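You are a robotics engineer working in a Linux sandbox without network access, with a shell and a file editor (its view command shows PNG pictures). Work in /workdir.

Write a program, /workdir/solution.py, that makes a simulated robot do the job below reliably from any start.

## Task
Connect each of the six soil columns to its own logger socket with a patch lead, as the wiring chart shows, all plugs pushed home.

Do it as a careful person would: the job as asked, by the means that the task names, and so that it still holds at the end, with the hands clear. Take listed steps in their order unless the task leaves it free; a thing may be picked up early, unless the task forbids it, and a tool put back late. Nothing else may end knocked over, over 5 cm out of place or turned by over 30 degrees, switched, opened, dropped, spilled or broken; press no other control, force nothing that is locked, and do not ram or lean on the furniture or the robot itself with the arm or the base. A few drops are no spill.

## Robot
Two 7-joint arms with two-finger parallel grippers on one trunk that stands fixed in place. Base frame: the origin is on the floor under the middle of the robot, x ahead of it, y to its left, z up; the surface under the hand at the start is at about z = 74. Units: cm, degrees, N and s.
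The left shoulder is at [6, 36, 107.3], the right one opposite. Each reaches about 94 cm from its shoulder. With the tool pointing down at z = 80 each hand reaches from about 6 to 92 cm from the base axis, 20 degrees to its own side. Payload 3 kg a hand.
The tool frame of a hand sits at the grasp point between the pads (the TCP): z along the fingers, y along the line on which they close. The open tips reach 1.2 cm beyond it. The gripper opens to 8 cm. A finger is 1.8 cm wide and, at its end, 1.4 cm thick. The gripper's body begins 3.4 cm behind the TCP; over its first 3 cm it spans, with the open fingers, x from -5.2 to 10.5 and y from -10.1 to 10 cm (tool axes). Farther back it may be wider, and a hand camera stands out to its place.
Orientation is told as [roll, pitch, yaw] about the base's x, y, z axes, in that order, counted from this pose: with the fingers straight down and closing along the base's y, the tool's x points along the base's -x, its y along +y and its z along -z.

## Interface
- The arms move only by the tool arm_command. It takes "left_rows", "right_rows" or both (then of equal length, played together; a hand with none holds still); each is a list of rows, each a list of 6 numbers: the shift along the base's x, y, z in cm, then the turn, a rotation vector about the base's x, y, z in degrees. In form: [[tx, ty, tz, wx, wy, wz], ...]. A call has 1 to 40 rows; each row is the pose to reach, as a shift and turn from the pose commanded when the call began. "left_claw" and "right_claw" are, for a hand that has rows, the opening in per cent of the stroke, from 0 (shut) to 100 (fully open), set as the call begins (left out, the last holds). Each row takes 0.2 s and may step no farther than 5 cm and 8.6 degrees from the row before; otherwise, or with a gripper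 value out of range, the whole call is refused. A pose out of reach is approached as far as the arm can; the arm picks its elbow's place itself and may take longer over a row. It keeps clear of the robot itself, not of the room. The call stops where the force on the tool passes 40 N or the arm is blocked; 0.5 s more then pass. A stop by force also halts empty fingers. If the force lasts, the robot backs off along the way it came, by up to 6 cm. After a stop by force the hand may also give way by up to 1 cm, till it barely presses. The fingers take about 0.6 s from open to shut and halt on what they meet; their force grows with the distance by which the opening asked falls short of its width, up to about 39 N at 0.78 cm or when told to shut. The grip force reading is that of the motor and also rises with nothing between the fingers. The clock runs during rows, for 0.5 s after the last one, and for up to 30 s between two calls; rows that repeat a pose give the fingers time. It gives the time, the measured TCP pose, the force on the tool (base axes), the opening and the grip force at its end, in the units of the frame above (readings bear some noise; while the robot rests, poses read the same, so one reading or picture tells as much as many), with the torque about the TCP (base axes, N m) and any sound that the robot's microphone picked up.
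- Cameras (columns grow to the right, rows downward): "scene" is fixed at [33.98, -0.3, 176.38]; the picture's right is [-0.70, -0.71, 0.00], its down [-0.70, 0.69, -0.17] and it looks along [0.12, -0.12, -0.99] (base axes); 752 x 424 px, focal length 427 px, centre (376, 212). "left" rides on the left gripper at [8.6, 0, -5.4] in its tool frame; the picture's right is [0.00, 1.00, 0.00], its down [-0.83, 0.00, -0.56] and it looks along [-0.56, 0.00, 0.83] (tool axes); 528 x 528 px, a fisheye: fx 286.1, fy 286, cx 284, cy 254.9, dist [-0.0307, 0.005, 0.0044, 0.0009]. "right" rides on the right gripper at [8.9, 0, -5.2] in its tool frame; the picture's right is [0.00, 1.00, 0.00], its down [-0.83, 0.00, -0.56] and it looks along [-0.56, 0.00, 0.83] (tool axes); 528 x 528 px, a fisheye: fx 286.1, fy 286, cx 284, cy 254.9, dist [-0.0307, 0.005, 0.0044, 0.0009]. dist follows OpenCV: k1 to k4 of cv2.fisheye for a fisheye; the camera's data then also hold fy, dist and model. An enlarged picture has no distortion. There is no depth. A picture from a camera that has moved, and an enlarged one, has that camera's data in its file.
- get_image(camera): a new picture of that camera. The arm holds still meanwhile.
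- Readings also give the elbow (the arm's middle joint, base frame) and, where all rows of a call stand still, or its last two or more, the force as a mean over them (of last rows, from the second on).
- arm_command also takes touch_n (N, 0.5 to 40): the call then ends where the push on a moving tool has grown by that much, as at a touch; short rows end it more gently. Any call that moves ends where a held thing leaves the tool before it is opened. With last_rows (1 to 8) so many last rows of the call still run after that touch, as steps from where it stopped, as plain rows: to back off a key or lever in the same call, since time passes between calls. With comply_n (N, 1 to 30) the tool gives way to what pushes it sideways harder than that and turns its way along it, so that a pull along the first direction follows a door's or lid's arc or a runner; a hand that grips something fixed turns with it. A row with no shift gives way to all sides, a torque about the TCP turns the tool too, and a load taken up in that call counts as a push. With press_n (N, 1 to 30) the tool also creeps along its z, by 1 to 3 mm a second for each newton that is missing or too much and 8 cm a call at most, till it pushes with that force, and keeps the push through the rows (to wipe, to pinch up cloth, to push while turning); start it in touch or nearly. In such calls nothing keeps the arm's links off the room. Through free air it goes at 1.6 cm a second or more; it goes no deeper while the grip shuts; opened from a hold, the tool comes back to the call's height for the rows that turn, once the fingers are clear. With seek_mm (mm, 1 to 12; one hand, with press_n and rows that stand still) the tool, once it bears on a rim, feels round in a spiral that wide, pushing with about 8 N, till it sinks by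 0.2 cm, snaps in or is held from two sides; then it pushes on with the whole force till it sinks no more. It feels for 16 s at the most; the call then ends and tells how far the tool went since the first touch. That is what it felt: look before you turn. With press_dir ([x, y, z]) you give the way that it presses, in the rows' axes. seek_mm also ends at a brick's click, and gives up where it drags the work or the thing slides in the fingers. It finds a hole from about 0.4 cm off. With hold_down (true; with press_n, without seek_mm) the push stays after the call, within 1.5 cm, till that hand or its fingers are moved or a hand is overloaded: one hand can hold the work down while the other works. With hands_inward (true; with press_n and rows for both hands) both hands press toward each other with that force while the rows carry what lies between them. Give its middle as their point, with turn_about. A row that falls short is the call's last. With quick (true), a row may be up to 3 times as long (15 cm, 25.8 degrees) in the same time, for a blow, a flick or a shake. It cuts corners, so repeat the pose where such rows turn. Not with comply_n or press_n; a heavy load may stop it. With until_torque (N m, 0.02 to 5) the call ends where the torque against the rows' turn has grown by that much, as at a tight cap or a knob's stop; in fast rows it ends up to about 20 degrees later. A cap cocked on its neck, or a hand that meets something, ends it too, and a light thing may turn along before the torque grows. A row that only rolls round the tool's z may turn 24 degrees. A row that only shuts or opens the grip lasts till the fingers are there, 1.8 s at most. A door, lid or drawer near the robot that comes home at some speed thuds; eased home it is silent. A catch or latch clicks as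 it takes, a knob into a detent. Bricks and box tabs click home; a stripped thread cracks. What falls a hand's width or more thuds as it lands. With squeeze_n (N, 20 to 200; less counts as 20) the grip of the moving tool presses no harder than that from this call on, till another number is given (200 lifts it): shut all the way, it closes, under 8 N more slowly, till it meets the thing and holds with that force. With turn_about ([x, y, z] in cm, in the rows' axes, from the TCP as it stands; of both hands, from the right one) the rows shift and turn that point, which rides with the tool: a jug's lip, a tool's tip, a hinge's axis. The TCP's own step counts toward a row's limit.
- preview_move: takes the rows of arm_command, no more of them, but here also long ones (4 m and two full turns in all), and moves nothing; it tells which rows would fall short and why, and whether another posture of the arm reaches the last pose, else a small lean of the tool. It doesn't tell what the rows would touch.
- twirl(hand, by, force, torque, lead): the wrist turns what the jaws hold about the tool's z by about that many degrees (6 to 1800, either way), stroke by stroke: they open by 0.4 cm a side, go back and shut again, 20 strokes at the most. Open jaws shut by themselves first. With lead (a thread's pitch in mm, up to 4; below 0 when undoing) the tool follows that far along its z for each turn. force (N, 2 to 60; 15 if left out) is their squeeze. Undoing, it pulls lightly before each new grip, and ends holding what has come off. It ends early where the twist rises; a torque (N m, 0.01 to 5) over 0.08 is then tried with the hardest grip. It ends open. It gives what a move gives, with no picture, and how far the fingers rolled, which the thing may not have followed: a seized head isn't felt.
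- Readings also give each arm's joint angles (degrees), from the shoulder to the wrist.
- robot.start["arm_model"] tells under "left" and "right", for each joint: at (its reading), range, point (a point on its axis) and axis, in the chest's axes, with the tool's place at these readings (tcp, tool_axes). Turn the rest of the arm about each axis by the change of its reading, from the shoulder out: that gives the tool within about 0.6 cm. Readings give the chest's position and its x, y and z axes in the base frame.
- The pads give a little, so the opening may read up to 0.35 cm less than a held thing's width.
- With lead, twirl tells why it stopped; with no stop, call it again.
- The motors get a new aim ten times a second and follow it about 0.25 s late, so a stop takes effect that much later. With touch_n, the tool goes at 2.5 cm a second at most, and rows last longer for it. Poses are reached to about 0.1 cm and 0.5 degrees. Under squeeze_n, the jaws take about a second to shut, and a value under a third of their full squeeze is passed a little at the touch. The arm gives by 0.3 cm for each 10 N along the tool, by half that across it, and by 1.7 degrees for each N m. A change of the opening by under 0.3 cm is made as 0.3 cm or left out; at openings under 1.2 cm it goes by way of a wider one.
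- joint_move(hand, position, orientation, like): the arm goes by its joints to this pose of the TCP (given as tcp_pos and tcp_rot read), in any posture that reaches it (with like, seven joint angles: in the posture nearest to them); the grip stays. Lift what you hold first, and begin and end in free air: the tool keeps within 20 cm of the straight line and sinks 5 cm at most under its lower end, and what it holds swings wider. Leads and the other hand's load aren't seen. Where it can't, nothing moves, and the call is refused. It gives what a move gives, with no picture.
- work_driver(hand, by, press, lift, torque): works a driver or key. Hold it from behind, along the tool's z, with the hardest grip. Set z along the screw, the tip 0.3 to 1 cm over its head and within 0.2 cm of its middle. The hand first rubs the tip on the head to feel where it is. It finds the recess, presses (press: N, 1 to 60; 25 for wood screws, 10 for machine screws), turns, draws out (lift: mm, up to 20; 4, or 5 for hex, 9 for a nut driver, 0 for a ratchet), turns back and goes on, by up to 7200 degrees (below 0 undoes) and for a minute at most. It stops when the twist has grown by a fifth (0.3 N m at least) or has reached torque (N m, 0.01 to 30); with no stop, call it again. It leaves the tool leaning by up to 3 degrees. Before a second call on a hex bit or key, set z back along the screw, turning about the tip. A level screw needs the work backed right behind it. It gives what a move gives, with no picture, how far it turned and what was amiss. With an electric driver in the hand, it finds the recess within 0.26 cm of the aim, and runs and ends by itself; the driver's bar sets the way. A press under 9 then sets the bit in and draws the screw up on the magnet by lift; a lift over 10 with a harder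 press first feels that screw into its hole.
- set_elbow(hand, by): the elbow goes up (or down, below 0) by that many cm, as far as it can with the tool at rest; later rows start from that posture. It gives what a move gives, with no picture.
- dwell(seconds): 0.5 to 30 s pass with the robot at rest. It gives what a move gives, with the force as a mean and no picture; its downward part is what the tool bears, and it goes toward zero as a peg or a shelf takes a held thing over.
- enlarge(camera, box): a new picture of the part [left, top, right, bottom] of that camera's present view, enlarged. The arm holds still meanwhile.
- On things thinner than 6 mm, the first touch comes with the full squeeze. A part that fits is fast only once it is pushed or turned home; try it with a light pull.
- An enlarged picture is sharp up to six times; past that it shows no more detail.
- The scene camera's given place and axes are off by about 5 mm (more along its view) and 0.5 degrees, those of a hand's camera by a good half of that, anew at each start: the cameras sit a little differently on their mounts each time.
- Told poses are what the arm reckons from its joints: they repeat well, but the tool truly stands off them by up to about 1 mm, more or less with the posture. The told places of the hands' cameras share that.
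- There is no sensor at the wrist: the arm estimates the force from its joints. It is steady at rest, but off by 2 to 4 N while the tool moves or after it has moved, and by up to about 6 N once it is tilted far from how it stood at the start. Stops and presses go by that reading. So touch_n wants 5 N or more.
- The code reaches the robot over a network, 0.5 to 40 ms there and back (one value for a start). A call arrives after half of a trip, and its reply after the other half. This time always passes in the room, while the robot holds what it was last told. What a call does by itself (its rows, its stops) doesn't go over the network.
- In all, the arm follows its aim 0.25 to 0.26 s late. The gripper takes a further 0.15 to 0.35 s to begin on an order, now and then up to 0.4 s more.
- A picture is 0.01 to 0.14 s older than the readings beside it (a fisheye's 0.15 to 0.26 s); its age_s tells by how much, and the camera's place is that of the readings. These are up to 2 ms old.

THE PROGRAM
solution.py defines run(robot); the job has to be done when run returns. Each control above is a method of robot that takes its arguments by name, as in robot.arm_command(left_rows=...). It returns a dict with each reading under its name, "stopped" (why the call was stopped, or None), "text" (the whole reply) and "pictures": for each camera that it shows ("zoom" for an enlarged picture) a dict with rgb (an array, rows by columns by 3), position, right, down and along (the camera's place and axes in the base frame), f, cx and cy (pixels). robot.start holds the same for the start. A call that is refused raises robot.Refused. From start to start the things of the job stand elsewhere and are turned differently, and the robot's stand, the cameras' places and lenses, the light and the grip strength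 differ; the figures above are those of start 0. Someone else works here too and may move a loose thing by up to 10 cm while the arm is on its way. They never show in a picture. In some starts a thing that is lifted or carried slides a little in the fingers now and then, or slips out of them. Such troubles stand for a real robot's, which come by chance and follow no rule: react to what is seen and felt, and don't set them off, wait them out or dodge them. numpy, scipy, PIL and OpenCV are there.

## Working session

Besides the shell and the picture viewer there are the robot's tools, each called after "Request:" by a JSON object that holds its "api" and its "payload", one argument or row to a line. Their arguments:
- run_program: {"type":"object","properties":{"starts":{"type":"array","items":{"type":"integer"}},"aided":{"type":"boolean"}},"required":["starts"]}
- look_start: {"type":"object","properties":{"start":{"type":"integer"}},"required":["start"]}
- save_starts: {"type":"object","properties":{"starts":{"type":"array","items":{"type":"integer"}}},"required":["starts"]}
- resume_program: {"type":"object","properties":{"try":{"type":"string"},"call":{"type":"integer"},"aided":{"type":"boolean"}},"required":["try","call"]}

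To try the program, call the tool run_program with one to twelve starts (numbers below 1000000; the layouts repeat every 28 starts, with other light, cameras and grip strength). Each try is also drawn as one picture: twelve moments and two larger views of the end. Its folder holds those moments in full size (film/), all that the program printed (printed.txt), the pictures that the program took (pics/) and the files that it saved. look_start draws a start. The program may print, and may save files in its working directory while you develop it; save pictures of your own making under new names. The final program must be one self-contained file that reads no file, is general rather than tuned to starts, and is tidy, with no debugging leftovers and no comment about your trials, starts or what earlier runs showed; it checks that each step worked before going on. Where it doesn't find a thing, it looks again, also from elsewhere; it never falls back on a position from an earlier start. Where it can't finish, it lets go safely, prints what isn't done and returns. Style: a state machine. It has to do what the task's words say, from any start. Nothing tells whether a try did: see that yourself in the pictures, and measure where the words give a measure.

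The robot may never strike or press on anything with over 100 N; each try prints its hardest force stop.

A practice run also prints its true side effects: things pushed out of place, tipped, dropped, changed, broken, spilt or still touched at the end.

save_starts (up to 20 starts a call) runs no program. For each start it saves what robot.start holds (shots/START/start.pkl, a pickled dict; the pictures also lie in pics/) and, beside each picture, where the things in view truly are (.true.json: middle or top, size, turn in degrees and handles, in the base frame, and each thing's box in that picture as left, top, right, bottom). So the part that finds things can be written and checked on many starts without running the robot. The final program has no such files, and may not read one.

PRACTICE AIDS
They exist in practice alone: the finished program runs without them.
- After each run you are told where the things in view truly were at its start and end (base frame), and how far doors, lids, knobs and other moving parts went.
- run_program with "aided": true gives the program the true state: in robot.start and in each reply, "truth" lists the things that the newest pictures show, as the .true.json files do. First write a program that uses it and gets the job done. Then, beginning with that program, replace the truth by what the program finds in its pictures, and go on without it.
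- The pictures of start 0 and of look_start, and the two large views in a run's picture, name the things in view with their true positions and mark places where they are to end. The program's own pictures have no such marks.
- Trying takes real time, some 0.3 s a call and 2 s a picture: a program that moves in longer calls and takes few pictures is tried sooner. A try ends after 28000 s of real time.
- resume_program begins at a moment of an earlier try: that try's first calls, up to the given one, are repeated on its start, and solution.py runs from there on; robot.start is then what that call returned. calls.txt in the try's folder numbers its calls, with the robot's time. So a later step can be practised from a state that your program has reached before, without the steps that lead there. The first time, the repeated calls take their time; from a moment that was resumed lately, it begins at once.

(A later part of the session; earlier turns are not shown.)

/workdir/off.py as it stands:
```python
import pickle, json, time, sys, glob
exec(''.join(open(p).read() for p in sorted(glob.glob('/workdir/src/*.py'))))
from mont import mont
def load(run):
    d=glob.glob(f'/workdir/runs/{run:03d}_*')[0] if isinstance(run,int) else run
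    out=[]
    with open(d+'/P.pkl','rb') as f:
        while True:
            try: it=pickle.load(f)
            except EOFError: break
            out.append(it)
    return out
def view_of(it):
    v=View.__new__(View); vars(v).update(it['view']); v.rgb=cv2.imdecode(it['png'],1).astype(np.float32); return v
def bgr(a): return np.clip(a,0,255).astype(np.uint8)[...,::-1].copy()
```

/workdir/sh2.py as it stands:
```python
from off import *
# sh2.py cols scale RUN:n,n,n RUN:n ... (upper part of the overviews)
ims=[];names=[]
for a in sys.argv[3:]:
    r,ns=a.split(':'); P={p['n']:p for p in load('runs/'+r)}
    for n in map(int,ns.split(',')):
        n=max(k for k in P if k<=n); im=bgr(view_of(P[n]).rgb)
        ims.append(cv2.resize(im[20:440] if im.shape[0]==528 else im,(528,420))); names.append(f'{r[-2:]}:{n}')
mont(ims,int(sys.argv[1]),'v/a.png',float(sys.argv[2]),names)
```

View /workdir/v/a.png

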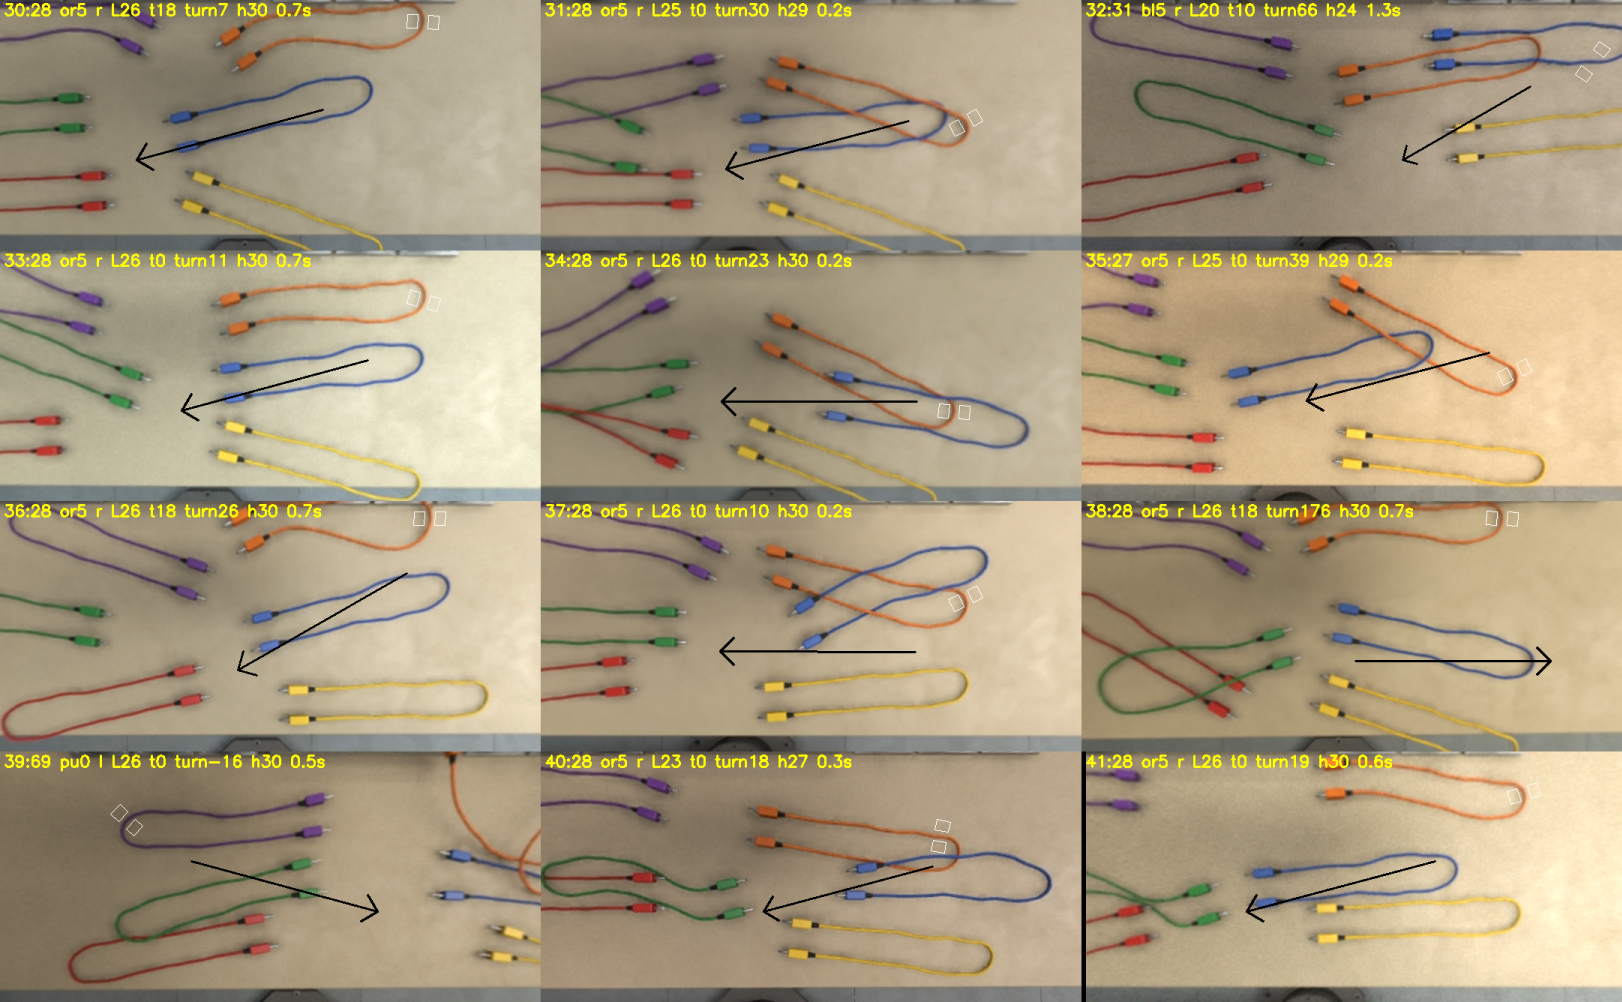

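Request:
{"api": "run_program", "payload": {
  "starts": [42,43,44,45,46,47,48,49,50,51,52,53]
}}

```text
start 42: the program ran to its end; ended at 1011 s after 407 calls; force stops 0; side effects: none; picture: runs/016_start42/film.png
truly, at the start (base frame, cm): red patch lead middle [48.5, 19.4, 74.2]; red jack plug middle [51.2, 4.9, 74.6], turned -176.0 degrees; red jack plug middle [55.0, 6.2, 74.6], turned 172.0 degrees; yellow patch lead middle [47.9, -25.4, 74.2]; yellow jack plug middle [49.2, -10.7, 74.6], turned 5.0 degrees; yellow jack plug middle [53.1, -11.6, 74.6], turned 6.0 degrees; green patch lead middle [59.4, 10.1, 74.3]; green jack plug middle [59.0, -4.8, 74.6], turned 34.0 degrees; green jack plug middle [62.9, -4.0, 74.6], turned -14.0 degrees; blue patch lead middle [63.8, -31.1, 74.3]; blue jack plug middle [57.6, -17.7, 74.6], turned 96.0 degrees; blue jack plug middle [61.4, -16.5, 74.6], turned 113.0 degrees; purple patch lead middle [65.1, 13.9, 74.3]; purple jack plug middle [69.2, -0.6, 74.6], turned 89.0 degrees; purple jack plug middle [72.3, 1.6, 74.6], turned -3.0 degrees; orange patch lead middle [73.1, -41.0, 74.5]
truly, at the end (base frame, cm): red patch lead middle [65.3, -2.1, 77.1]; red jack plug middle [75.9, -17.6, 78.5], turned -57.0 degrees; red jack plug middle [75.9, 6.0, 78.5], turned -80.0 degrees; yellow patch lead middle [62.6, -18.3, 76.3]; yellow jack plug middle [75.9, -6.5, 78.5], turned -102.0 degrees; yellow jack plug middle [75.9, -30.0, 78.5], turned -39.0 degrees; green patch lead middle [65.3, 5.6, 76.4]; green jack plug middle [75.9, 22.9, 78.5], turned 154.0 degrees; green jack plug middle [75.9, -10.2, 78.5], turned 3.0 degrees; blue patch lead middle [66.4, -30.3, 76.3]; blue jack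 plug middle [75.9, -13.9, 78.5], turned 25.0 degrees; blue jack plug middle [75.9, -47.0, 78.5], turned 100.0 degrees; purple patch lead middle [62.4, 4.3, 76.2]; purple jack plug middle [75.9, -2.8, 78.5], turned -103.0 degrees; purple jack plug middle [75.9, 14.5, 78.5], turned 118.0 degrees; orange patch lead middle [62.1, -30.7, 75.7]
All six columns are connected. {'pick': 14, 'haul': 4, 'push_home': 12, 'reseat': 0, 'recover': 2}

start 43: the program ran to its end; ended at 1156 s after 482 calls; force stops 2, the hardest at 44 N; side effects: none; picture: runs/016_start43/film.png
truly, at the start (base frame, cm): red patch lead middle [48.3, 8.6, 74.3]; red jack plug middle [46.0, -6.4, 74.6], turned 137.0 degrees; red jack plug middle [49.8, -5.5, 74.6], turned -139.0 degrees; yellow patch lead middle [52.0, -45.9, 74.3]; yellow jack plug middle [51.3, -31.2, 74.6], turned 110.0 degrees; yellow jack plug middle [55.3, -31.5, 74.6], turned 54.0 degrees; green patch lead middle [53.5, 10.9, 74.3]; green jack plug middle [54.9, -3.2, 74.6], turned -97.0 degrees; green jack plug middle [58.1, -3.5, 74.6], turned 108.0 degrees; blue patch lead middle [44.9, -28.9, 74.2]; blue jack plug middle [51.4, -15.6, 74.6], turned -22.0 degrees; blue jack plug middle [54.7, -17.9, 74.6], turned -14.0 degrees; purple patch lead middle [64.5, 2.3, 74.3]; purple jack plug middle [62.1, -12.3, 74.6], turned 120.0 degrees; purple jack plug middle [66.1, -12.4, 74.6], turned 63.0 degrees; orange patch lead middle [64.4, -47.5, 74.3]
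truly, at the end (base frame, cm): red patch lead middle [56.6, 6.4, 75.3]; red jack plug middle [70.8, 1.0, 78.5], turned -162.0 degrees; red jack plug middle [49.6, -7.8, 74.6], turned 60.0 degrees; yellow patch lead middle [61.5, -35.4, 76.6]; yellow jack plug middle [70.9, -52.0, 78.5], turned 58.0 degrees; yellow jack plug middle [70.9, -18.8, 78.5], turned -167.0 degrees; green patch lead middle [59.6, 1.2, 76.1]; green jack plug middle [70.9, -15.1, 78.5], turned -115.0 degrees; green jack plug middle [70.9, 18.0, 78.5], turned 97.0 degrees; blue patch lead middle [57.7, -23.3, 76.2]; blue jack plug middle [70.9, -11.5, 78.5], turned 74.0 degrees; blue jack plug middle [70.9, -35.0, 78.5], turned 16.0 degrees; purple patch lead middle [58.1, 2.8, 76.4]; purple jack plug middle [70.9, -7.7, 78.5], turned -100.0 degrees; purple jack plug middle [70.9, 9.5, 78.5], turned -123.0 degrees; orange patch lead middle [57.0, -34.9, 75.8]
Not connected: columns [3], counted from the left. {'pick': 20, 'haul': 7, 'push_home': 12, 'reseat': 1, 'recover': 12}

start 44: the program ran to its end; ended at 941 s after 382 calls; force stops 0; side effects: none; picture: runs/016_start44/film.png
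truly, at the start (base frame, cm): red patch lead middle [46.1, 2.6, 74.3]; red jack plug middle [43.5, -11.9, 74.6], turned 79.0 degrees; red jack plug middle [47.5, -12.1, 74.6], turned 72.0 degrees; yellow patch lead middle [47.9, -37.6, 74.4]; yellow jack plug middle [43.5, -23.4, 74.6], turned -48.0 degrees; yellow jack plug middle [46.4, -23.3, 74.6], turned -75.0 degrees; green patch lead middle [56.9, 11.5, 74.3]; green jack plug middle [55.9, -3.2, 74.6], turned 101.0 degrees; green jack plug middle [59.8, -3.0, 74.6], turned 146.0 degrees; blue patch lead middle [49.2, -34.7, 74.3]; blue jack plug middle [51.9, -20.3, 74.6], turned 17.0 degrees; blue jack plug middle [55.6, -21.5, 74.6], turned 10.0 degrees; purple patch lead middle [62.8, -1.3, 74.3]; purple jack plug middle [56.4, -14.5, 74.6], turned 77.0 degrees; purple jack plug middle [60.2, -15.8, 74.6], turned 63.0 degrees; orange patch lead middle [61.5, -36.8, 74.3]
truly, at the end (base frame, cm): red patch lead middle [57.7, -10.6, 76.1]; red jack plug middle [70.9, -22.5, 78.5], turned 26.0 degrees; red jack plug middle [70.9, 1.0, 78.5], turned -109.0 degrees; yellow patch lead middle [59.3, -27.3, 76.3]; yellow jack plug middle [70.9, -11.5, 78.5], turned -175.0 degrees; yellow jack plug middle [70.9, -35.0, 78.5], turned 78.0 degrees; green patch lead middle [59.7, 1.8, 76.0]; green jack plug middle [70.9, -15.1, 78.5], turned -81.0 degrees; green jack plug middle [70.9, 18.0, 78.5], turned 79.0 degrees; blue patch lead middle [59.9, -34.2, 75.9]; blue jack plug middle [70.9, -18.9, 78.5], turned -56.0 degrees; blue jack plug middle [70.9, -52.0, 78.5], turned 77.0 degrees; purple patch lead middle [57.6, 1.2, 75.5]; purple jack plug middle [70.9, -7.7, 78.5], turned 117.0 degrees; purple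 jack plug middle [70.8, 9.5, 78.5], turned -112.0 degrees; orange patch lead middle [58.7, -35.2, 75.7]
All six columns are connected. {'pick': 12, 'haul': 4, 'push_home': 12, 'reseat': 0, 'recover': 0}

start 45: the program ran to its end; ended at 1027 s after 434 calls; force stops 1, the hardest at 40 N; side effects: none; picture: runs/016_start45/film.png
truly, at the start (base frame, cm): red patch lead middle [41.3, 6.0, 74.3]; red jack plug middle [41.1, -8.8, 74.6], turned 100.0 degrees; red jack plug middle [45.1, -8.2, 74.6], turned -106.0 degrees; yellow patch lead middle [44.7, -46.2, 74.3]; yellow jack plug middle [38.6, -32.7, 74.6], turned 121.0 degrees; yellow jack plug middle [42.5, -31.6, 74.6], turned 170.0 degrees; green patch lead middle [45.2, -1.1, 74.3]; green jack plug middle [45.9, -15.9, 74.6], turned 78.0 degrees; green jack plug middle [49.9, -15.1, 74.6], turned -21.0 degrees; blue patch lead middle [41.8, -39.3, 74.6]; blue jack plug middle [47.5, -25.9, 74.6], turned -122.0 degrees; blue jack plug middle [50.9, -27.9, 74.6], turned 60.0 degrees; purple patch lead middle [54.7, -2.5, 74.3]; purple jack plug middle [60.5, -16.1, 74.6], turned 139.0 degrees; purple jack plug middle [63.9, -14.1, 74.6], turned 106.0 degrees; orange patch lead middle [55.3, -42.6, 74.3]
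truly, at the end (base frame, cm): red patch lead middle [52.7, -10.6, 76.3]; red jack plug middle [65.9, -22.5, 78.5], turned -80.0 degrees; red jack plug middle [65.9, 1.0, 78.5], turned -132.0 degrees; yellow patch lead middle [54.3, -23.8, 76.9]; yellow jack plug middle [65.8, -35.0, 78.5], turned 83.0 degrees; yellow jack plug middle [65.8, -11.5, 78.5], turned -152.0 degrees; green patch lead middle [55.0, 1.5, 76.0]; green jack plug middle [65.9, -15.2, 78.5], turned -119.0 degrees; green jack plug middle [65.9, 18.0, 78.5], turned 65.0 degrees; blue patch lead middle [54.4, -34.5, 76.2]; blue jack plug middle [65.9, -18.9, 78.5], turned -34.0 degrees; blue jack plug middle [65.9, -52.0, 78.5], turned 69.0 degrees; purple patch lead middle [53.2, 1.6, 75.9]; purple jack plug middle [65.9, 9.5, 78.5], turned -112.0 degrees; purple jack plug middle [65.9, -7.7, 78.5], turned -110.0 degrees; orange patch lead middle [52.6, -33.4, 76.1]
All six columns are connected. {'pick': 12, 'haul': 6, 'push_home': 13, 'reseat': 1, 'recover': 3}

start 46: the program ran to its end; ended at 875 s after 364 calls; force stops 0; side effects: none; picture: runs/016_start46/film.png
truly, at the start (base frame, cm): red patch lead middle [46.0, 21.4, 74.3]; red jack plug middle [44.2, 6.7, 74.6], turned 82.0 degrees; red jack plug middle [48.2, 6.8, 74.6], turned 75.0 degrees; yellow patch lead middle [57.3, -25.8, 75.1]; yellow jack plug middle [54.9, -11.0, 74.8], turned 0.0 degrees; yellow jack plug middle [58.3, -11.4, 74.6], turned 0.0 degrees; green patch lead middle [51.5, 28.4, 74.3]; green jack plug middle [50.6, 13.6, 74.6], turned 101.0 degrees; green jack plug middle [54.6, 13.9, 74.6], turned 137.0 degrees; blue patch lead middle [52.5, -14.7, 74.3]; blue jack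 plug middle [49.1, 0.0, 74.6], turned 23.0 degrees; blue jack plug middle [53.3, -0.4, 74.6], turned 13.0 degrees; purple patch lead middle [69.0, 33.2, 74.3]; purple jack plug middle [65.5, 19.3, 74.6], turned 90.0 degrees; purple jack plug middle [69.3, 18.2, 74.6], turned 73.0 degrees; orange patch lead middle [61.1, -27.2, 74.3]
truly, at the end (base frame, cm): red patch lead middle [57.7, 9.3, 76.3]; red jack plug middle [70.9, -2.6, 78.5], turned -30.0 degrees; red jack plug middle [70.9, 21.0, 78.5], turned -173.0 degrees; yellow patch lead middle [62.0, -15.5, 76.4]; yellow jack plug middle [70.8, -32.0, 78.5], turned 29.0 degrees; yellow jack plug middle [70.9, 1.1, 78.5], turned -68.0 degrees; green patch lead middle [61.5, 21.5, 76.5]; green jack plug middle [70.9, 38.0, 78.5], turned 97.0 degrees; green jack plug middle [70.9, 4.9, 78.5], turned -52.0 degrees; blue patch lead middle [58.5, -5.5, 76.1]; blue jack plug middle [70.9, 8.6, 78.5], turned -123.0 degrees; blue jack plug middle [70.9, -15.0, 78.5], turned -46.0 degrees; purple patch lead middle [57.3, 19.0, 75.8]; purple jack plug middle [70.9, 12.3, 78.5], turned -159.0 degrees; purple jack plug middle [70.8, 29.5, 78.5], turned -161.0 degrees; orange patch lead middle [59.9, -13.9, 75.6]
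All six columns are connected. {'pick': 12, 'haul': 3, 'push_home': 12, 'reseat': 0, 'recover': 0}

start 47: the program ran to its end; ended at 821 s after 352 calls; force stops 0; side effects: none; picture: runs/016_start47/film.png
truly, at the start (base frame, cm): red patch lead middle [46.3, 16.3, 74.3]; red jack plug middle [43.0, 1.9, 74.6], turned 76.0 degrees; red jack plug middle [47.0, 1.6, 74.6], turned 69.0 degrees; yellow patch lead middle [54.3, -39.7, 74.3]; yellow jack plug middle [50.8, -25.3, 74.6], turned 106.0 degrees; yellow jack plug middle [54.8, -24.9, 74.6], turned 91.0 degrees; green patch lead middle [55.8, 13.9, 74.3]; green jack plug middle [53.5, -0.8, 74.6], turned 167.0 degrees; green jack plug middle [57.5, -0.7, 74.6], turned 130.0 degrees; blue patch lead middle [53.2, -22.6, 74.4]; blue jack plug middle [53.3, -7.9, 74.6], turned 71.0 degrees; blue jack plug middle [57.3, -8.5, 74.6], turned 91.0 degrees; purple patch lead middle [61.3, 20.3, 74.3]; purple jack plug middle [64.7, 6.7, 74.6], turned -50.0 degrees; purple jack plug middle [68.8, 6.9, 74.6], turned 107.0 degrees; orange patch lead middle [67.8, -19.4, 74.3]
truly, at the end (base frame, cm): red patch lead middle [57.7, -0.7, 76.3]; red jack plug middle [70.9, -12.6, 78.5], turned -68.0 degrees; red jack plug middle [70.9, 11.0, 78.5], turned -123.0 degrees; yellow patch lead middle [60.7, -25.3, 76.9]; yellow jack plug middle [70.9, -8.9, 78.5], turned -69.0 degrees; yellow jack plug middle [70.9, -42.0, 78.5], turned 86.0 degrees; green patch lead middle [59.7, 11.4, 76.1]; green jack plug middle [70.9, -5.1, 78.5], turned -106.0 degrees; green jack plug middle [70.9, 28.0, 78.5], turned -90.0 degrees; blue patch lead middle [60.8, -17.7, 76.9]; blue jack plug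 middle [70.9, -25.0, 78.5], turned 129.0 degrees; blue jack plug middle [70.9, -1.5, 78.5], turned -111.0 degrees; purple patch lead middle [59.5, 13.7, 76.2]; purple jack plug middle [70.8, 2.2, 78.5], turned 155.0 degrees; purple jack plug middle [70.9, 19.5, 78.5], turned 116.0 degrees; orange patch lead middle [59.5, -25.9, 76.6]
All six columns are connected. {'pick': 12, 'haul': 2, 'push_home': 12, 'reseat': 0, 'recover': 0}

start 48: the program ran to its end; ended at 1320 s after 539 calls; force stops 3, the hardest at 42 N; side effects: none; picture: runs/016_start48/film.png
truly, at the start (base frame, cm): red patch lead middle [44.6, 16.4, 75.4]; red jack plug middle [43.1, 1.5, 74.6], turned 177.0 degrees; red jack plug middle [47.4, 2.5, 74.6], turned -174.0 degrees; yellow patch lead middle [40.1, -20.6, 73.6]; yellow jack plug middle [45.0, -6.7, 74.6], turned -63.0 degrees; yellow jack plug middle [48.5, -8.5, 74.6], turned -40.0 degrees; green patch lead middle [52.5, 15.0, 74.3]; green jack plug middle [52.7, 0.4, 74.6], turned -65.0 degrees; green jack plug middle [56.5, 0.8, 74.6], turned 116.0 degrees; blue patch lead middle [60.6, -26.0, 74.4]; blue jack plug middle [53.8, -12.9, 74.6], turned 47.0 degrees; blue jack plug middle [57.4, -11.7, 74.6], turned -28.0 degrees; purple patch lead middle [64.8, 28.4, 74.3]; purple jack plug middle [66.4, 13.7, 74.6], turned 135.0 degrees; purple jack plug middle [70.2, 14.7, 74.6], turned 79.0 degrees; orange patch lead middle [65.5, -30.2, 74.3]
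truly, at the end (base frame, cm): red patch lead middle [57.8, 4.3, 76.2]; red jack plug middle [70.9, -7.6, 78.5], turned -106.0 degrees; red jack plug middle [70.9, 16.0, 78.5], turned -90.0 degrees; yellow patch lead middle [57.7, -8.3, 76.1]; yellow jack plug middle [70.9, 3.5, 78.5], turned -129.0 degrees; yellow jack plug middle [70.9, -20.0, 78.5], turned -15.0 degrees; green patch lead middle [60.3, 16.3, 75.7]; green jack plug middle [70.9, -0.2, 78.5], turned 24.0 degrees; green jack plug middle [70.9, 33.0, 78.5], turned 85.0 degrees; blue patch lead middle [63.1, -19.6, 77.2]; blue jack plug middle [70.9, -37.0, 78.5], turned 83.0 degrees; blue jack plug middle [70.9, -3.9, 78.5], turned 90.0 degrees; purple patch lead middle [57.0, 15.1, 76.3]; purple jack plug middle [70.9, 7.2, 78.5], turned 127.0 degrees; purple jack plug middle [70.9, 24.5, 78.5], turned 90.0 degrees; orange patch lead middle [58.1, -17.2, 75.8]
Not connected: columns [3], counted from the left. {'pick': 15, 'haul': 5, 'push_home': 15, 'reseat': 3, 'recover': 3}

start 49: the program ran to its end; ended at 1051 s after 439 calls; force stops 1, the hardest at 42 N; side effects: none; picture: runs/016_start49/film.png
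truly, at the start (base frame, cm): red patch lead middle [52.1, 30.9, 74.3]; red jack plug middle [48.7, 16.6, 74.6], turned 75.0 degrees; red jack plug middle [52.6, 16.2, 74.6], turned 68.0 degrees; yellow patch lead middle [50.9, -9.7, 74.3]; yellow jack plug middle [49.1, 5.0, 74.6], turned 114.0 degrees; yellow jack plug middle [53.1, 4.9, 74.6], turned 58.0 degrees; green patch lead middle [62.4, 34.1, 74.3]; green jack plug middle [58.8, 19.7, 74.6], turned 91.0 degrees; green jack plug middle [62.8, 19.3, 74.6], turned 126.0 degrees; blue patch lead middle [66.2, -26.8, 74.3]; blue jack plug middle [58.5, -14.2, 74.6], turned 118.0 degrees; blue jack plug middle [62.2, -12.6, 74.6], turned -119.0 degrees; purple patch lead middle [74.7, 28.1, 74.3]; purple jack plug middle [70.9, 15.0, 74.6], turned -45.0 degrees; purple jack plug middle [74.4, 13.1, 74.6], turned 86.0 degrees; orange patch lead middle [63.6, -18.3, 74.6]
truly, at the end (base frame, cm): red patch lead middle [62.7, 9.3, 76.3]; red jack plug middle [75.9, -2.6, 78.5], turned -66.0 degrees; red jack plug middle [75.9, 21.0, 78.5], turned 166.0 degrees; yellow patch lead middle [62.6, -3.4, 76.5]; yellow jack plug middle [75.9, 8.5, 78.5], turned -146.0 degrees; yellow jack plug middle [75.9, -15.0, 78.5], turned -21.0 degrees; green patch lead middle [64.5, 21.6, 76.1]; green jack plug middle [75.9, 4.8, 78.5], turned -100.0 degrees; green jack plug middle [75.9, 38.0, 78.5], turned 100.0 degrees; blue patch lead middle [64.1, -13.0, 76.1]; blue jack plug middle [75.9, -23.5, 78.5], turned 45.0 degrees; blue jack plug middle [75.9, -6.3, 78.5], turned 75.0 degrees; purple patch lead middle [62.9, 21.4, 75.5]; purple jack plug middle [75.9, 12.2, 78.5], turned -126.0 degrees; purple jack plug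 middle [75.9, 29.5, 78.5], turned -137.0 degrees; orange patch lead middle [64.3, -15.3, 75.9]
All six columns are connected. {'pick': 15, 'haul': 4, 'push_home': 13, 'reseat': 1, 'recover': 3}

start 50: the program ran to its end; ended at 1242 s after 516 calls; force stops 0; side effects: none; picture: runs/016_start50/film.png
truly, at the start (base frame, cm): red patch lead middle [47.2, 11.8, 74.3]; red jack plug middle [45.6, -2.8, 74.6], turned 83.0 degrees; red jack plug middle [49.6, -2.7, 74.6], turned 76.0 degrees; yellow patch lead middle [41.6, -37.2, 74.1]; yellow jack plug middle [44.1, -22.7, 74.6], turned -104.0 degrees; yellow jack plug middle [47.9, -23.9, 74.6], turned -15.0 degrees; green patch lead middle [61.0, 22.2, 74.3]; green jack plug middle [55.3, 8.5, 74.6], turned 86.0 degrees; green jack plug middle [59.1, 7.6, 74.6], turned -105.0 degrees; blue patch lead middle [55.4, -34.1, 74.4]; blue jack plug middle [51.9, -19.9, 74.6], turned -91.0 degrees; blue jack plug middle [56.2, -19.2, 74.6], turned -85.0 degrees; purple patch lead middle [61.7, 13.9, 74.4]; purple jack plug middle [63.0, -1.0, 74.6], turned 145.0 degrees; purple jack plug middle [66.6, 0.5, 74.6], turned 103.0 degrees; orange patch lead middle [55.6, -23.0, 74.3]
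truly, at the end (base frame, cm): red patch lead middle [57.7, 0.2, 76.2]; red jack plug middle [70.9, -12.6, 78.5], turned -66.0 degrees; red jack plug middle [70.9, 11.0, 78.5], turned -107.0 degrees; yellow patch lead middle [57.6, -13.2, 76.7]; yellow jack plug middle [70.9, -1.5, 78.5], turned -96.0 degrees; yellow jack plug middle [70.9, -25.0, 78.5], turned -114.0 degrees; green patch lead middle [62.1, 10.3, 77.1]; green jack plug middle [70.9, -5.2, 78.5], turned -97.0 degrees; green jack plug middle [70.9, 28.0, 78.5], turned 81.0 degrees; blue patch lead middle [57.5, -36.2, 76.8]; blue jack plug middle [56.5, -26.4, 75.0], turned -20.0 degrees; blue jack plug middle [70.9, -42.0, 78.5], turned 87.0 degrees; purple patch lead middle [57.3, 12.2, 75.8]; purple jack plug middle [70.9, 2.2, 78.5], turned -163.0 degrees; purple jack plug middle [70.9, 19.5, 78.5], turned 174.0 degrees; orange patch lead middle [61.6, -30.3, 76.6]
Not connected: columns [6], counted from the left. {'pick': 16, 'haul': 13, 'push_home': 11, 'reseat': 0, 'recover': 12}

start 51: the program ran to its end; ended at 1106 s after 456 calls; force stops 1, the hardest at 40 N; side effects: none; picture: runs/016_start51/film.png
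truly, at the start (base frame, cm): red patch lead middle [60.8, 9.1, 74.4]; red jack plug middle [50.5, -1.5, 74.6], turned 22.0 degrees; red jack plug middle [53.7, -3.8, 74.6], turned 37.0 degrees; yellow patch lead middle [51.2, -39.2, 74.3]; yellow jack plug middle [51.4, -24.4, 74.6], turned 107.0 degrees; yellow jack plug middle [55.3, -25.0, 74.6], turned 51.0 degrees; green patch lead middle [58.1, 10.1, 74.4]; green jack plug middle [58.7, -4.6, 74.6], turned -78.0 degrees; green jack plug middle [62.6, -3.9, 74.6], turned 136.0 degrees; blue patch lead middle [59.5, -25.9, 74.3]; blue jack plug middle [56.1, -11.5, 74.6], turned 86.0 degrees; blue jack plug middle [60.1, -11.1, 74.6], turned 99.0 degrees; purple patch lead middle [76.2, 16.7, 77.3]; purple jack plug middle [69.4, 5.6, 74.6], turned -106.0 degrees; purple jack plug middle [72.7, 3.3, 74.6], turned -123.0 degrees; orange patch lead middle [71.9, -38.3, 74.3]
truly, at the end (base frame, cm): red patch lead middle [65.2, 4.9, 76.6]; red jack plug middle [75.9, -10.2, 78.5], turned -138.0 degrees; red jack plug middle [75.8, 23.0, 78.5], turned 102.0 degrees; yellow patch lead middle [62.5, -18.4, 76.4]; yellow jack plug middle [75.8, -6.4, 78.5], turned -168.0 degrees; yellow jack plug middle [75.9, -30.0, 78.5], turned -75.0 degrees; green patch lead middle [63.7, -3.0, 76.9]; green jack plug middle [75.9, 6.0, 78.5], turned 71.0 degrees; green jack plug middle [75.9, -17.6, 78.5], turned -31.0 degrees; blue patch lead middle [65.7, -30.0, 76.4]; blue jack plug middle [75.9, -13.9, 78.5], turned 30.0 degrees; blue jack plug middle [75.9, -47.0, 78.5], turned 100.0 degrees; purple patch lead middle [64.8, 5.2, 76.9]; purple jack plug middle [75.9, 14.5, 78.5], turned 126.0 degrees; purple jack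 plug middle [75.8, -2.8, 78.5], turned 124.0 degrees; orange patch lead middle [62.3, -31.2, 75.7]
All six columns are connected. {'pick': 15, 'haul': 5, 'push_home': 12, 'reseat': 0, 'recover': 4}

start 52: the program ran to its end; ended at 1072 s after 502 calls; force stops 0; side effects: wj yellow lead a on the floor; wj yellow lead b on the floor; picture: runs/016_start52/film.png
truly, at the start (base frame, cm): red patch lead middle [49.2, 8.0, 74.3]; red jack plug middle [46.2, -6.5, 74.6], turned 77.0 degrees; red jack plug middle [50.2, -6.8, 74.6], turned 70.0 degrees; yellow patch lead middle [51.1, -43.1, 74.3]; yellow jack plug middle [46.5, -29.1, 74.6], turned 125.0 degrees; yellow jack plug middle [50.4, -28.3, 74.6], turned 71.0 degrees; green patch lead middle [57.0, 16.0, 74.4]; green jack plug middle [54.7, 1.6, 74.6], turned -171.0 degrees; green jack plug middle [58.7, 1.2, 74.6], turned -97.0 degrees; blue patch lead middle [54.7, -36.4, 74.3]; blue jack plug middle [51.5, -21.7, 74.6], turned 113.0 degrees; blue jack plug middle [55.5, -22.4, 74.6], turned 23.0 degrees; purple patch lead middle [61.6, 7.2, 74.3]; purple jack plug middle [64.2, -8.0, 74.6], turned 113.0 degrees; purple jack plug middle [67.5, -5.4, 74.6], turned -20.0 degrees; orange patch lead middle [65.2, -43.8, 74.3]
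truly, at the end (base frame, cm): red patch lead middle [61.9, -6.2, 76.1]; red jack plug middle [70.9, -17.5, 78.5], turned 6.0 degrees; red jack plug middle [70.9, 6.0, 78.5], turned -102.0 degrees; yellow patch lead middle [28.8, -12.4, 0.4]; yellow jack plug middle [25.4, -24.7, 0.6], turned 48.0 degrees; green patch lead middle [62.2, 7.0, 76.7]; green jack plug middle [70.9, 23.0, 78.5], turned -90.0 degrees; green jack plug middle [70.9, -10.1, 78.5], turned -105.0 degrees; blue patch lead middle [59.8, -30.4, 76.2]; blue jack plug middle [70.9, -13.9, 78.5], turned 124.0 degrees; blue jack plug middle [70.9, -47.0, 78.5], turned 28.0 degrees; purple patch lead middle [64.0, 12.2, 77.3]; purple jack plug middle [70.9, 14.5, 78.5], turned -90.0 degrees; purple jack plug middle [70.9, -2.7, 78.5], turned -84.0 degrees; orange patch lead middle [58.7, -33.8, 75.8]; orange jack plug middle [70.9, -21.3, 78.5], turned -45.0 degrees
Not connected: columns [4], counted from the left. {'pick': 10, 'haul': 17, 'push_home': 10, 'reseat': 0, 'recover': 12}

start 53: the program ran to its end; ended at 2047 s after 837 calls; force stops 0; side effects: none; picture: runs/016_start53/film.png
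truly, at the start (base frame, cm): red patch lead middle [49.6, 10.9, 74.5]; red jack plug middle [45.2, -2.4, 74.6], turned 50.0 degrees; red jack plug middle [48.8, -4.1, 74.6], turned 80.0 degrees; yellow patch lead middle [42.2, -35.3, 74.1]; yellow jack plug middle [46.9, -21.3, 74.6], turned -27.0 degrees; yellow jack plug middle [50.5, -23.1, 74.6], turned -23.0 degrees; green patch lead middle [50.1, 18.4, 74.3]; green jack plug middle [53.4, 4.0, 74.6], turned 112.0 degrees; green jack plug middle [57.1, 5.4, 74.6], turned 158.0 degrees; blue patch lead middle [56.5, -35.3, 74.3]; blue jack plug middle [54.5, -20.7, 74.6], turned 81.0 degrees; blue jack plug middle [58.5, -20.7, 74.6], turned 93.0 degrees; purple patch lead middle [60.8, 12.9, 74.3]; purple jack plug middle [66.5, -0.7, 74.6], turned 151.0 degrees; purple jack plug middle [69.9, 1.3, 74.6], turned 95.0 degrees; orange patch lead middle [63.2, -28.8, 74.3]
truly, at the end (base frame, cm): red patch lead middle [48.0, 11.7, 71.3]; red jack plug middle [38.6, 12.1, 52.2], turned -95.0 degrees; red jack plug middle [70.3, 11.0, 78.5], turned -89.0 degrees; yellow patch lead middle [57.7, -13.4, 75.9]; yellow jack plug middle [70.9, -1.5, 78.5], turned -99.0 degrees; yellow jack plug middle [70.8, -25.0, 78.5], turned -7.0 degrees; green patch lead middle [62.7, 11.7, 77.0]; green jack plug middle [70.9, 28.0, 78.5], turned -94.0 degrees; green jack plug middle [70.9, -5.1, 78.5], turned -110.0 degrees; blue patch lead middle [60.0, -25.4, 76.0]; blue jack plug middle [70.8, -8.9, 78.5], turned -78.0 degrees; blue jack plug middle [70.9, -42.0, 78.5], turned 84.0 degrees; purple patch lead middle [62.7, 18.7, 76.7]; purple jack plug middle [70.8, 2.3, 78.5], turned -90.0 degrees; purple jack plug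 middle [70.8, 19.5, 78.5], turned 101.0 degrees; orange patch lead middle [57.2, -24.4, 75.7]
Not connected: columns [3], counted from the left. {'pick': 15, 'haul': 20, 'push_home': 11, 'reseat': 0, 'recover': 8}
```

```bash
cd /workdir && python3 st.py 016_start{42,43,45,48,49}
```

```text
##### 016_start42

@28 haul or10 [69,-28,98°] [73,-27,97°]  r L26 h0.5
@42 pick or10 (-16,-18,108°,.64) ff ok
@63 pick or5 (-24,-21,103°,.75) f ok
@84 haul pu7 [72,1,-61°] [69,-1,-69°]  l L25 h0.2
@100 pick pu7 (-22,9,-59°,.82) ff !!105 the purple plug is no longer where it was seen
@111 pick pu7 (-23,13,-163°,.68) ff !!116 the fingers met something on the way down
@125 haul pu7 [56,-5,-62°] [55,0,-144°] ff l L5 h0.3
@141 pick pu7 (-15,14,-97°,.68) ff ok
@162 pick pu0 (-20,8,-66°,.82) f ok
@185 pick bl11 (-15,-5,92°,.49) ff ok
@206 pick bl3 (-19,-6,98°,.59) f ok
@227 pick gr6 (-18,2,-48°,.70) Cf ok
@251 pick gr2 (-14,3,-58°,.69) f ok
@272 haul re8 [55,6,-71°] [54,5,-60°] CC l L7 h0.2
@288 pick re8 (-24,8,-127°,.81) ff ok
@311 pick re4 (-24,18,-111°,.82) f ok
@339 pick ye9 (-24,0,80°,.70) ff ok
@360 pick ye1 (-28,1,87°,.59) f ok
##### 016_start43

@28 haul or10 [64,-33,79°] [68,-33,79°]  r L26 h0.2
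@42 pick or10 (-14,-9,76°,.64) ff ok
@66 pick or5 (-21,-11,60°,.84) f !!71 the fingers closed to 1.41 cm, not on the orange plug alone
@77 pick or5 (-21,-11,68°,.85) f !!82 the fingers closed to 1.44 cm, not on the orange plug alone
@88 haul or5 [51,-27,74°] f r L10 h0.3
@103 pick or5 (-16,-3,71°,.79) f !!107 the fingers met something on the way down
@113 pick or5 (-16,-3,69°,.72) f !!117 the fingers met something on the way down
@123 haul or5 [56,-20,70°] f r L6 h0.3
@137 pick or5 (-24,-6,104°,.80) f FORCE154 ok
@137 reseat or5 [48,-22,107°] f ok
@172 haul pu7 [66,-12,-90°] [62,-12,-89°]  l L26 h0.2
@188 pick pu7 (-15,22,-125°,.71) ff ok
@209 pick pu0 (-24,25,-117°,.76) f !!213 the fingers met something on the way down
@218 pick pu0 (-24,25,-117°,.79) f ok
@242 pick gr6 (-14,14,-76°,.70) ff ok
@264 pick gr2 (-17,15,-79°,.78) f ok
@287 pick ye11 (-17,-15,82°,.70) fC FORCE293 !!293 the right hand did not get to [ 54.9 -35.8  76.6]
@299 pick ye11 (-23,-14,85°,.75) ff ok
@322 pick ye3 (-17,-19,80°,.74) f ok
@344 pick bl9 (-18,-1,60°,.72) ff ok
@365 pick bl1 (-21,1,63°,.73) f ok
@387 pick re8 (-22,9,-106°,.67) ff !!390 the red plug is no longer where it was seen
@396 pick re8 (-26,11,-92°,.75) ff ok
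@417 pick re4 (-22,9,-103°,.80) f !!420 the red plug is no longer where it was seen
@426 pick re4 (-22,9,-106°,.87) f !!429 the red plug is no longer where it was seen
@436 haul re4 [50,-8,-106°] f r L5 h2.3 !!444 the fingers closed to 0.0 cm, not on the red cable alone
@450 haul re4 [50,-7,-106°] f l L7 h2.9 !!458 the left hand did not get to [ 49.8 -16.9  84.7]
@466 haul re4 [50,-7,-106°] f l L4 h4.1 !!474 the left hand did not get to [ 49.8 -16.9  82.3]
##### 016_start45

@28 haul or10 [62,-30,68°] [58,-28,67°]  r L26 h0.3
@42 pick or10 (-16,-20,111°,.68) ff ok
@64 pick or5 (-18,-23,96°,.67) f ok
@86 haul pu7 [61,-16,-58°] [64,-14,-54°]  l L25 h0.2
@101 haul pu7 [51,2,-116°] [53,2,-87°] CC l L13 h0.2
@115 pick pu7 (-17,18,-90°,.82) ff ok
@137 pick pu0 (-21,20,-117°,.82) f ok
@162 pick bl11 (-16,-11,60°,.68) ff ok
@186 pick bl3 (-19,-9,50°,.59) f ok
@208 pick gr6 (-17,2,-77°,.77) ff ok
@230 pick gr2 (-21,1,-77°,.86) f ok
@251 pick re8 (-22,9,-78°,.79) ff ok
@273 pick re4 (-26,8,-86°,.73) f ok
@296 pick ye9 (-28,-16,109°,.68) Cf ok
@321 haul ye1 [43,-32,106°] C r L5 h3.5 !!329 the right hand did not get to [ 46.  -19.   82.9]
@338 haul ye1 [43,-32,106°] C r L8 h3.3 !!346 the right hand did not get to [ 49.7 -25.   85.9]
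@355 haul ye1 [43,-32,106°] C r L7 h0.3 !!364 the right hand did not get to [ 47.2 -25.   85.1]
@373 pick ye1 (-20,-14,109°,.71) f FORCE390 ok
@373 reseat ye1 [47,-29,106°] f ok
##### 016_start48

@28 haul or10 [64,-16,87°] [67,-16,89°]  r L26 h0.2
@42 pick or10 (-17,-18,114°,.62) fC !!46 the fingers met something on the way down
@58 pick or10 (-17,-18,112°,.76) f ok
@89 haul or5   r L14 h0.3 SNAG108
@117 pick or5 (-24,-19,79°,.72) f ok
@140 haul pu7 [70,15,-71°] [67,14,-68°]  l L25 h0.2
@154 haul pu7 [55,9,-100°] [56,12,-53°] CC l L17 h0.5
@168 pick pu7 (-16,14,-88°,.60) ff ok
@192 pick pu0 (-25,17,-116°,.65) f !!203 the purple plug has turned in the fingers
@211 pick pu0 (-11,9,-32°,.60) f ok
@240 haul bl11 [52,-14,87°] [54,-14,87°] CC r L6 h0.2
@255 pick bl11 (-17,-6,98°,.57) ff !!265 the blue plug has turned in the fingers
@272 pick bl11 (-22,-12,109°,.63) ff ok
@294 pick bl3 (-14,-40,-33°,.44) f ok
@315 pick gr6 (-16,3,-77°,.73) ff ok
@337 pick gr2 (-19,2,-77°,.78) f ok
@359 pick re8 (-25,4,-71°,.69) ff ok
@380 pick re4 (-28,4,-95°,.64) f ok
@402 pick ye9 (-24,-7,59°,.71) ff ok
@425 pick ye1 (-27,-4,82°,.70) f ok
@425 reseat re4 [45,-5,83°] f FORCE478 ok
@425 reseat re4 [45,-5,83°] f FORCE492 ok
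@425 reseat re4 [45,-5,83°] f FORCE506 ok
##### 016_start49

@32 pick bl10 (-15,-16,117°,.39) ff !!36 the fingers met something on the way down
@42 pick bl10 (-19,-18,114°,.67) ff ok
@69 haul bl5 [62,-13,109°] C r L5 h0.3
@83 pick bl5 (-20,-18,121°,.68) f FORCE97 ok
@83 reseat bl5 [57,-14,121°] f ok
@122 haul pu7 [71,15,-104°] [75,13,-115°]  l L26 h0.2
@136 pick pu7 (-13,8,-104°,.56) ff ok
@157 pick pu0 (-18,13,-109°,.73) f ok
@178 pick gr6 (-14,17,-94°,.67) ff ok
@200 pick gr2 (-18,20,-90°,.79) f ok
@223 haul or11 [64,-4,66°] [68,-5,76°] f r L25 h0.3
@237 pick or11 (-19,-16,82°,.48) Cf !!241 the fingers met something on the way down
@246 haul or11 [58,-13,92°] [61,-16,105°] CC r L6 h0.3
@261 pick or11 (-21,-22,121°,.79) Cf ok
@285 pick or3 (-19,-17,103°,.55) f !!294 the right hand did not get to [69.5  1.  83.5]
@302 pick or3 (-17,-11,84°,.74) f ok
@325 pick re8 (-24,13,-95°,.75) ff ok
@346 pick re4 (-28,14,-95°,.65) f ok
@368 pick ye9 (-24,2,90°,.81) ff ok
@391 pick ye1 (-28,2,88°,.64) f ok
```

```bash
cd /workdir && python3 st.py 016_start{50,51,52,53}
```

```text
##### 016_start50

@28 pick or10 (-12,-2,77°,.57) ff ok
@49 pick or5 (-16,-2,82°,.64) f ok
@70 haul pu7 [63,-1,-67°] [67,1,-61°]  l L25 h0.8
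@86 pick pu7 (-12,-2,-64°,.65) ff ok
@107 pick pu0 (-23,-3,-66°,.83) f ok
@129 pick bl11 (-16,-12,89°,.51) ff ok
@150 haul bl3 [61,-28,122°]  r L23 h1.4
@164 haul bl3 [63,-27,109°]  r L14 h4.5 !!171 the fingers closed to 0.0 cm, not on the blue cable alone
@178 haul bl3 [63,-27,84°]  r L5 h2.9
@192 pick bl3 (-14,-16,88°,.53) f !!194 the blue plug is no longer where it was seen
@199 pick bl3 (-14,-15,92°,.49) f !!201 the blue plug is no longer where it was seen
@206 haul bl3 [58,-22,86°] f r L5 h4.1
@220 pick bl3 (-14,-13,87°,.47) f !!222 the blue plug is no longer where it was seen
@227 pick gr6 (-17,3,-115°,.62) Cf ok
@250 pick gr2 (-20,16,-112°,.81) f ok
@271 haul re8 [50,-3,-88°] [48,-3,-85°] CC l L9 h0.2
@285 pick re8 (-21,-4,-87°,.86) ff ok
@307 pick re4 (-26,-5,-89°,.73) f ok
@330 pick ye9 (-24,-17,72°,.68) ff ok
@352 pick ye1 (-28,-16,75°,.58) f ok
@378 haul bl3 [63,-25,92°]  r L11 h0.8 !!384 the fingers met something on the way down
@394 haul bl3 [63,-25,79°]  r L18 h0.3 !!402 the right hand did not get to [ 52.  -20.9  84.8] SNAG408
@417 haul bl3 [64,-27,82°]  r L15 h3.3 !!425 the right hand did not get to [ 51.9 -44.9  92.9]
@433 haul bl3 [64,-29,67°]  r L6 h3.7 !!441 the right hand did not get to [ 52.  -26.9  84.5]
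@451 haul bl3 [63,-30,103°]  r L29 h0.2 !!459 the right hand did not get to [ 54.5 -24.9  82. ]
@469 haul bl3 [63,-29,104°]  r L14 h2.5 !!476 the fingers closed to 0.0 cm, not on the blue cable alone
@484 haul bl3 [63,-29,100°]  r L13 h3.0
@500 pick bl3 (-15,-20,68°,.42) f !!502 the blue plug is no longer where it was seen
@509 pick bl3 (-15,-20,68°,.41) f !!511 the blue plug is no longer where it was seen
##### 016_start51

@27 haul or10 [66,-25,105°] [70,-24,102°]  r L26 h0.2
@41 pick or10 (-15,-20,100°,.75) ff FORCE59 ok
@66 pick or5 (-23,-24,124°,.82) f ok
@90 haul pu7 [70,6,-126°] [73,4,-128°]  l L5 h0.3
@108 pick pu7 (-19,18,-134°,.72) f ok
@132 haul pu0 [75,6,-34°]  l L13 h0.2
@146 pick pu0 (-15,24,-122°,.72) f !!156 the purple plug has turned in the fingers
@163 haul pu0 [64,-3,-83°] C l L8 h2.0 !!171 the left hand did not get to [58.4  8.  86.3]
@179 pick pu0 (-12,14,-31°,.57) f !!185 the fingers met something on the way down
@190 haul pu0 [65,2,-32°] f l L12 h6.0
@205 pick pu0 (-14,37,21°,.73) f ok
@230 pick bl11 (-17,1,90°,.60) ff ok
@251 pick bl3 (-21,0,98°,.62) f ok
@272 pick re6 (-23,8,-123°,.80) ff ok
@297 pick re2 (-26,11,-118°,.70) f ok
@325 pick gr8 (-12,9,-67°,.65) ff SNAG333 !!333 another lead has come up with the green plug
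@340 pick gr8 (-18,10,-82°,.78) ff ok
@361 pick gr4 (-12,12,-44°,.71) f ok
@386 pick ye9 (-22,-13,74°,.73) ff ok
@407 pick ye1 (-26,-13,80°,.70) f ok
##### 016_start52

@28 haul or10 [70,-30,70°] [66,-30,79°]  r L26 h0.3
@42 pick or10 (-16,-1,95°,.65) ff ok
@63 pick or5 (-21,-5,87°,.74) f ok
@85 haul pu7 [68,-5,-74°] [64,-8,-67°]  l L25 h0.2
@100 haul pu7 [55,-13,-98°] [57,-13,-63°] CC r L10 h0.7
@115 pick pu7 (-19,-4,-79°,.76) ff ok
@138 pick pu0 (-24,2,-76°,.66) f ok
@159 pick bl11 (-17,-11,79°,.51) ff ok
@181 haul bl3 [52,-27,87°] C r L17 !!185 the blue cable is no longer where it was seen
@190 haul bl3 [52,-27,87°] C r L13 h0.7
@204 pick bl3 (-16,-2,59°,.55) f ok
@225 pick gr6 (-19,12,-149°,.69) f ok
@252 haul gr2 [59,-6,-97°]  r L5 h0.7
@267 pick gr2 (-18,-2,-111°,.79) f ok
@290 pick re8 (-22,5,-95°,.82) ff ok
@311 pick re4 (-27,8,-99°,.72) f ok
@343 haul ye9   !!349 there is no place to take the yellow cable
@358 haul ye9   !!364 there is no place to take the yellow cable
@373 haul ye9   !!379 there is no place to take the yellow cable
@388 haul ye9   !!394 there is no place to take the yellow cable
@403 haul ye9   !!409 there is no place to take the yellow cable
@418 haul ye9   !!424 there is no place to take the yellow cable
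@433 haul ye9   !!439 there is no place to take the yellow cable
@448 haul ye9   !!454 there is no place to take the yellow cable
@463 haul ye9   !!469 there is no place to take the yellow cable
@478 haul ye9   !!484 there is no place to take the yellow cable
@493 haul ye9   !!499 there is no place to take the yellow cable
##### 016_start53

@28 haul or10 [63,-15,81°] [67,-15,77°]  r L26 h0.5
@42 pick or10 (-12,-8,81°,.60) ff ok
@63 pick or5 (-18,-10,72°,.79) f ok
@84 haul pu7 [70,1,-54°] [67,-1,-58°]  l L25 h0.2
@100 haul pu7 [57,-12,-72°] [59,-10,-58°] CC r L9 h0.5
@115 haul pu7 [48,-13,-97°] [47,-14,-108°] CC r L6 h1.1
@131 haul pu7 [57,-11,-65°] [55,-12,-82°] CC r L6 h1.4
@145 haul pu7 [50,-9,-97°] [52,-9,-79°] CC l L8 h0.7 !!152 the fingers met something on the way down
@158 haul pu7 [50,-9,-95°] [52,-9,-78°] CC r L8 h1.0
@173 haul pu7 [55,-15,-103°] [56,-15,-82°] CC r L15 h0.2
@187 pick pu7 (-16,-11,-45°,.77) ff !!192 the fingers met something on the way down
@199 pick pu7 (-21,-11,-118°,.88) ff ok
@225 pick pu0 (-16,-11,-46°,.83) f ok
@247 pick bl11 (-14,-14,88°,.57) ff ok
@269 pick bl3 (-17,-16,-90°,.58) f ok
@295 pick gr6 (-12,17,-49°,.76) ff !!307 the green plug has turned in the fingers
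@314 pick gr6 (-20,12,-63°,.88) ff ok
@336 pick gr2 (-12,35,-14°,.61) f !!342 the left hand did not get to [55.5 29.4 76.6]
@347 pick gr2 (-10,41,25°,.67) f ok
@375 pick re8 (-12,17,-43°,.81) f SNAG384 !!384 another lead has come up with the red plug SNAG389
@407 pick re8 (-15,20,-38°,.65) f ok
@436 haul re4   l L20 h2.0 !!451 the left hand did not get to [51.  26.9 84.6]
@466 haul re4   l L22 h2.9
@493 haul re4   l L19 h2.3
@522 haul re4   l L9 h2.2 !!538 the left hand did not get to [46.1 12.8 77.3]
@549 haul re4   l L11 h2.0 !!565 the left hand did not get to [51.1 -3.1 89.3]
@579 haul re4   l L19 h2.3 SNAG599
@609 pick ye9 (-18,-20,34°,.68) ff ok
@632 pick ye1 (-27,-10,88°,.70) f ok
@661 haul re4   l L19 h2.6
@689 haul re4   l L19 h1.5 SNAG709
@725 haul re4   l L22 h2.2
@753 haul re4   l L19 h1.8 SNAG773
@788 haul re4   l L19 h2.5
@817 haul re4   r L21 h2.0
```

```bash
cd /workdir && python3 sh2.py 4 0.75 016_start52:28,42,63,85,159,181,190,204,225,252,290,311
```

```text
(no output)
```

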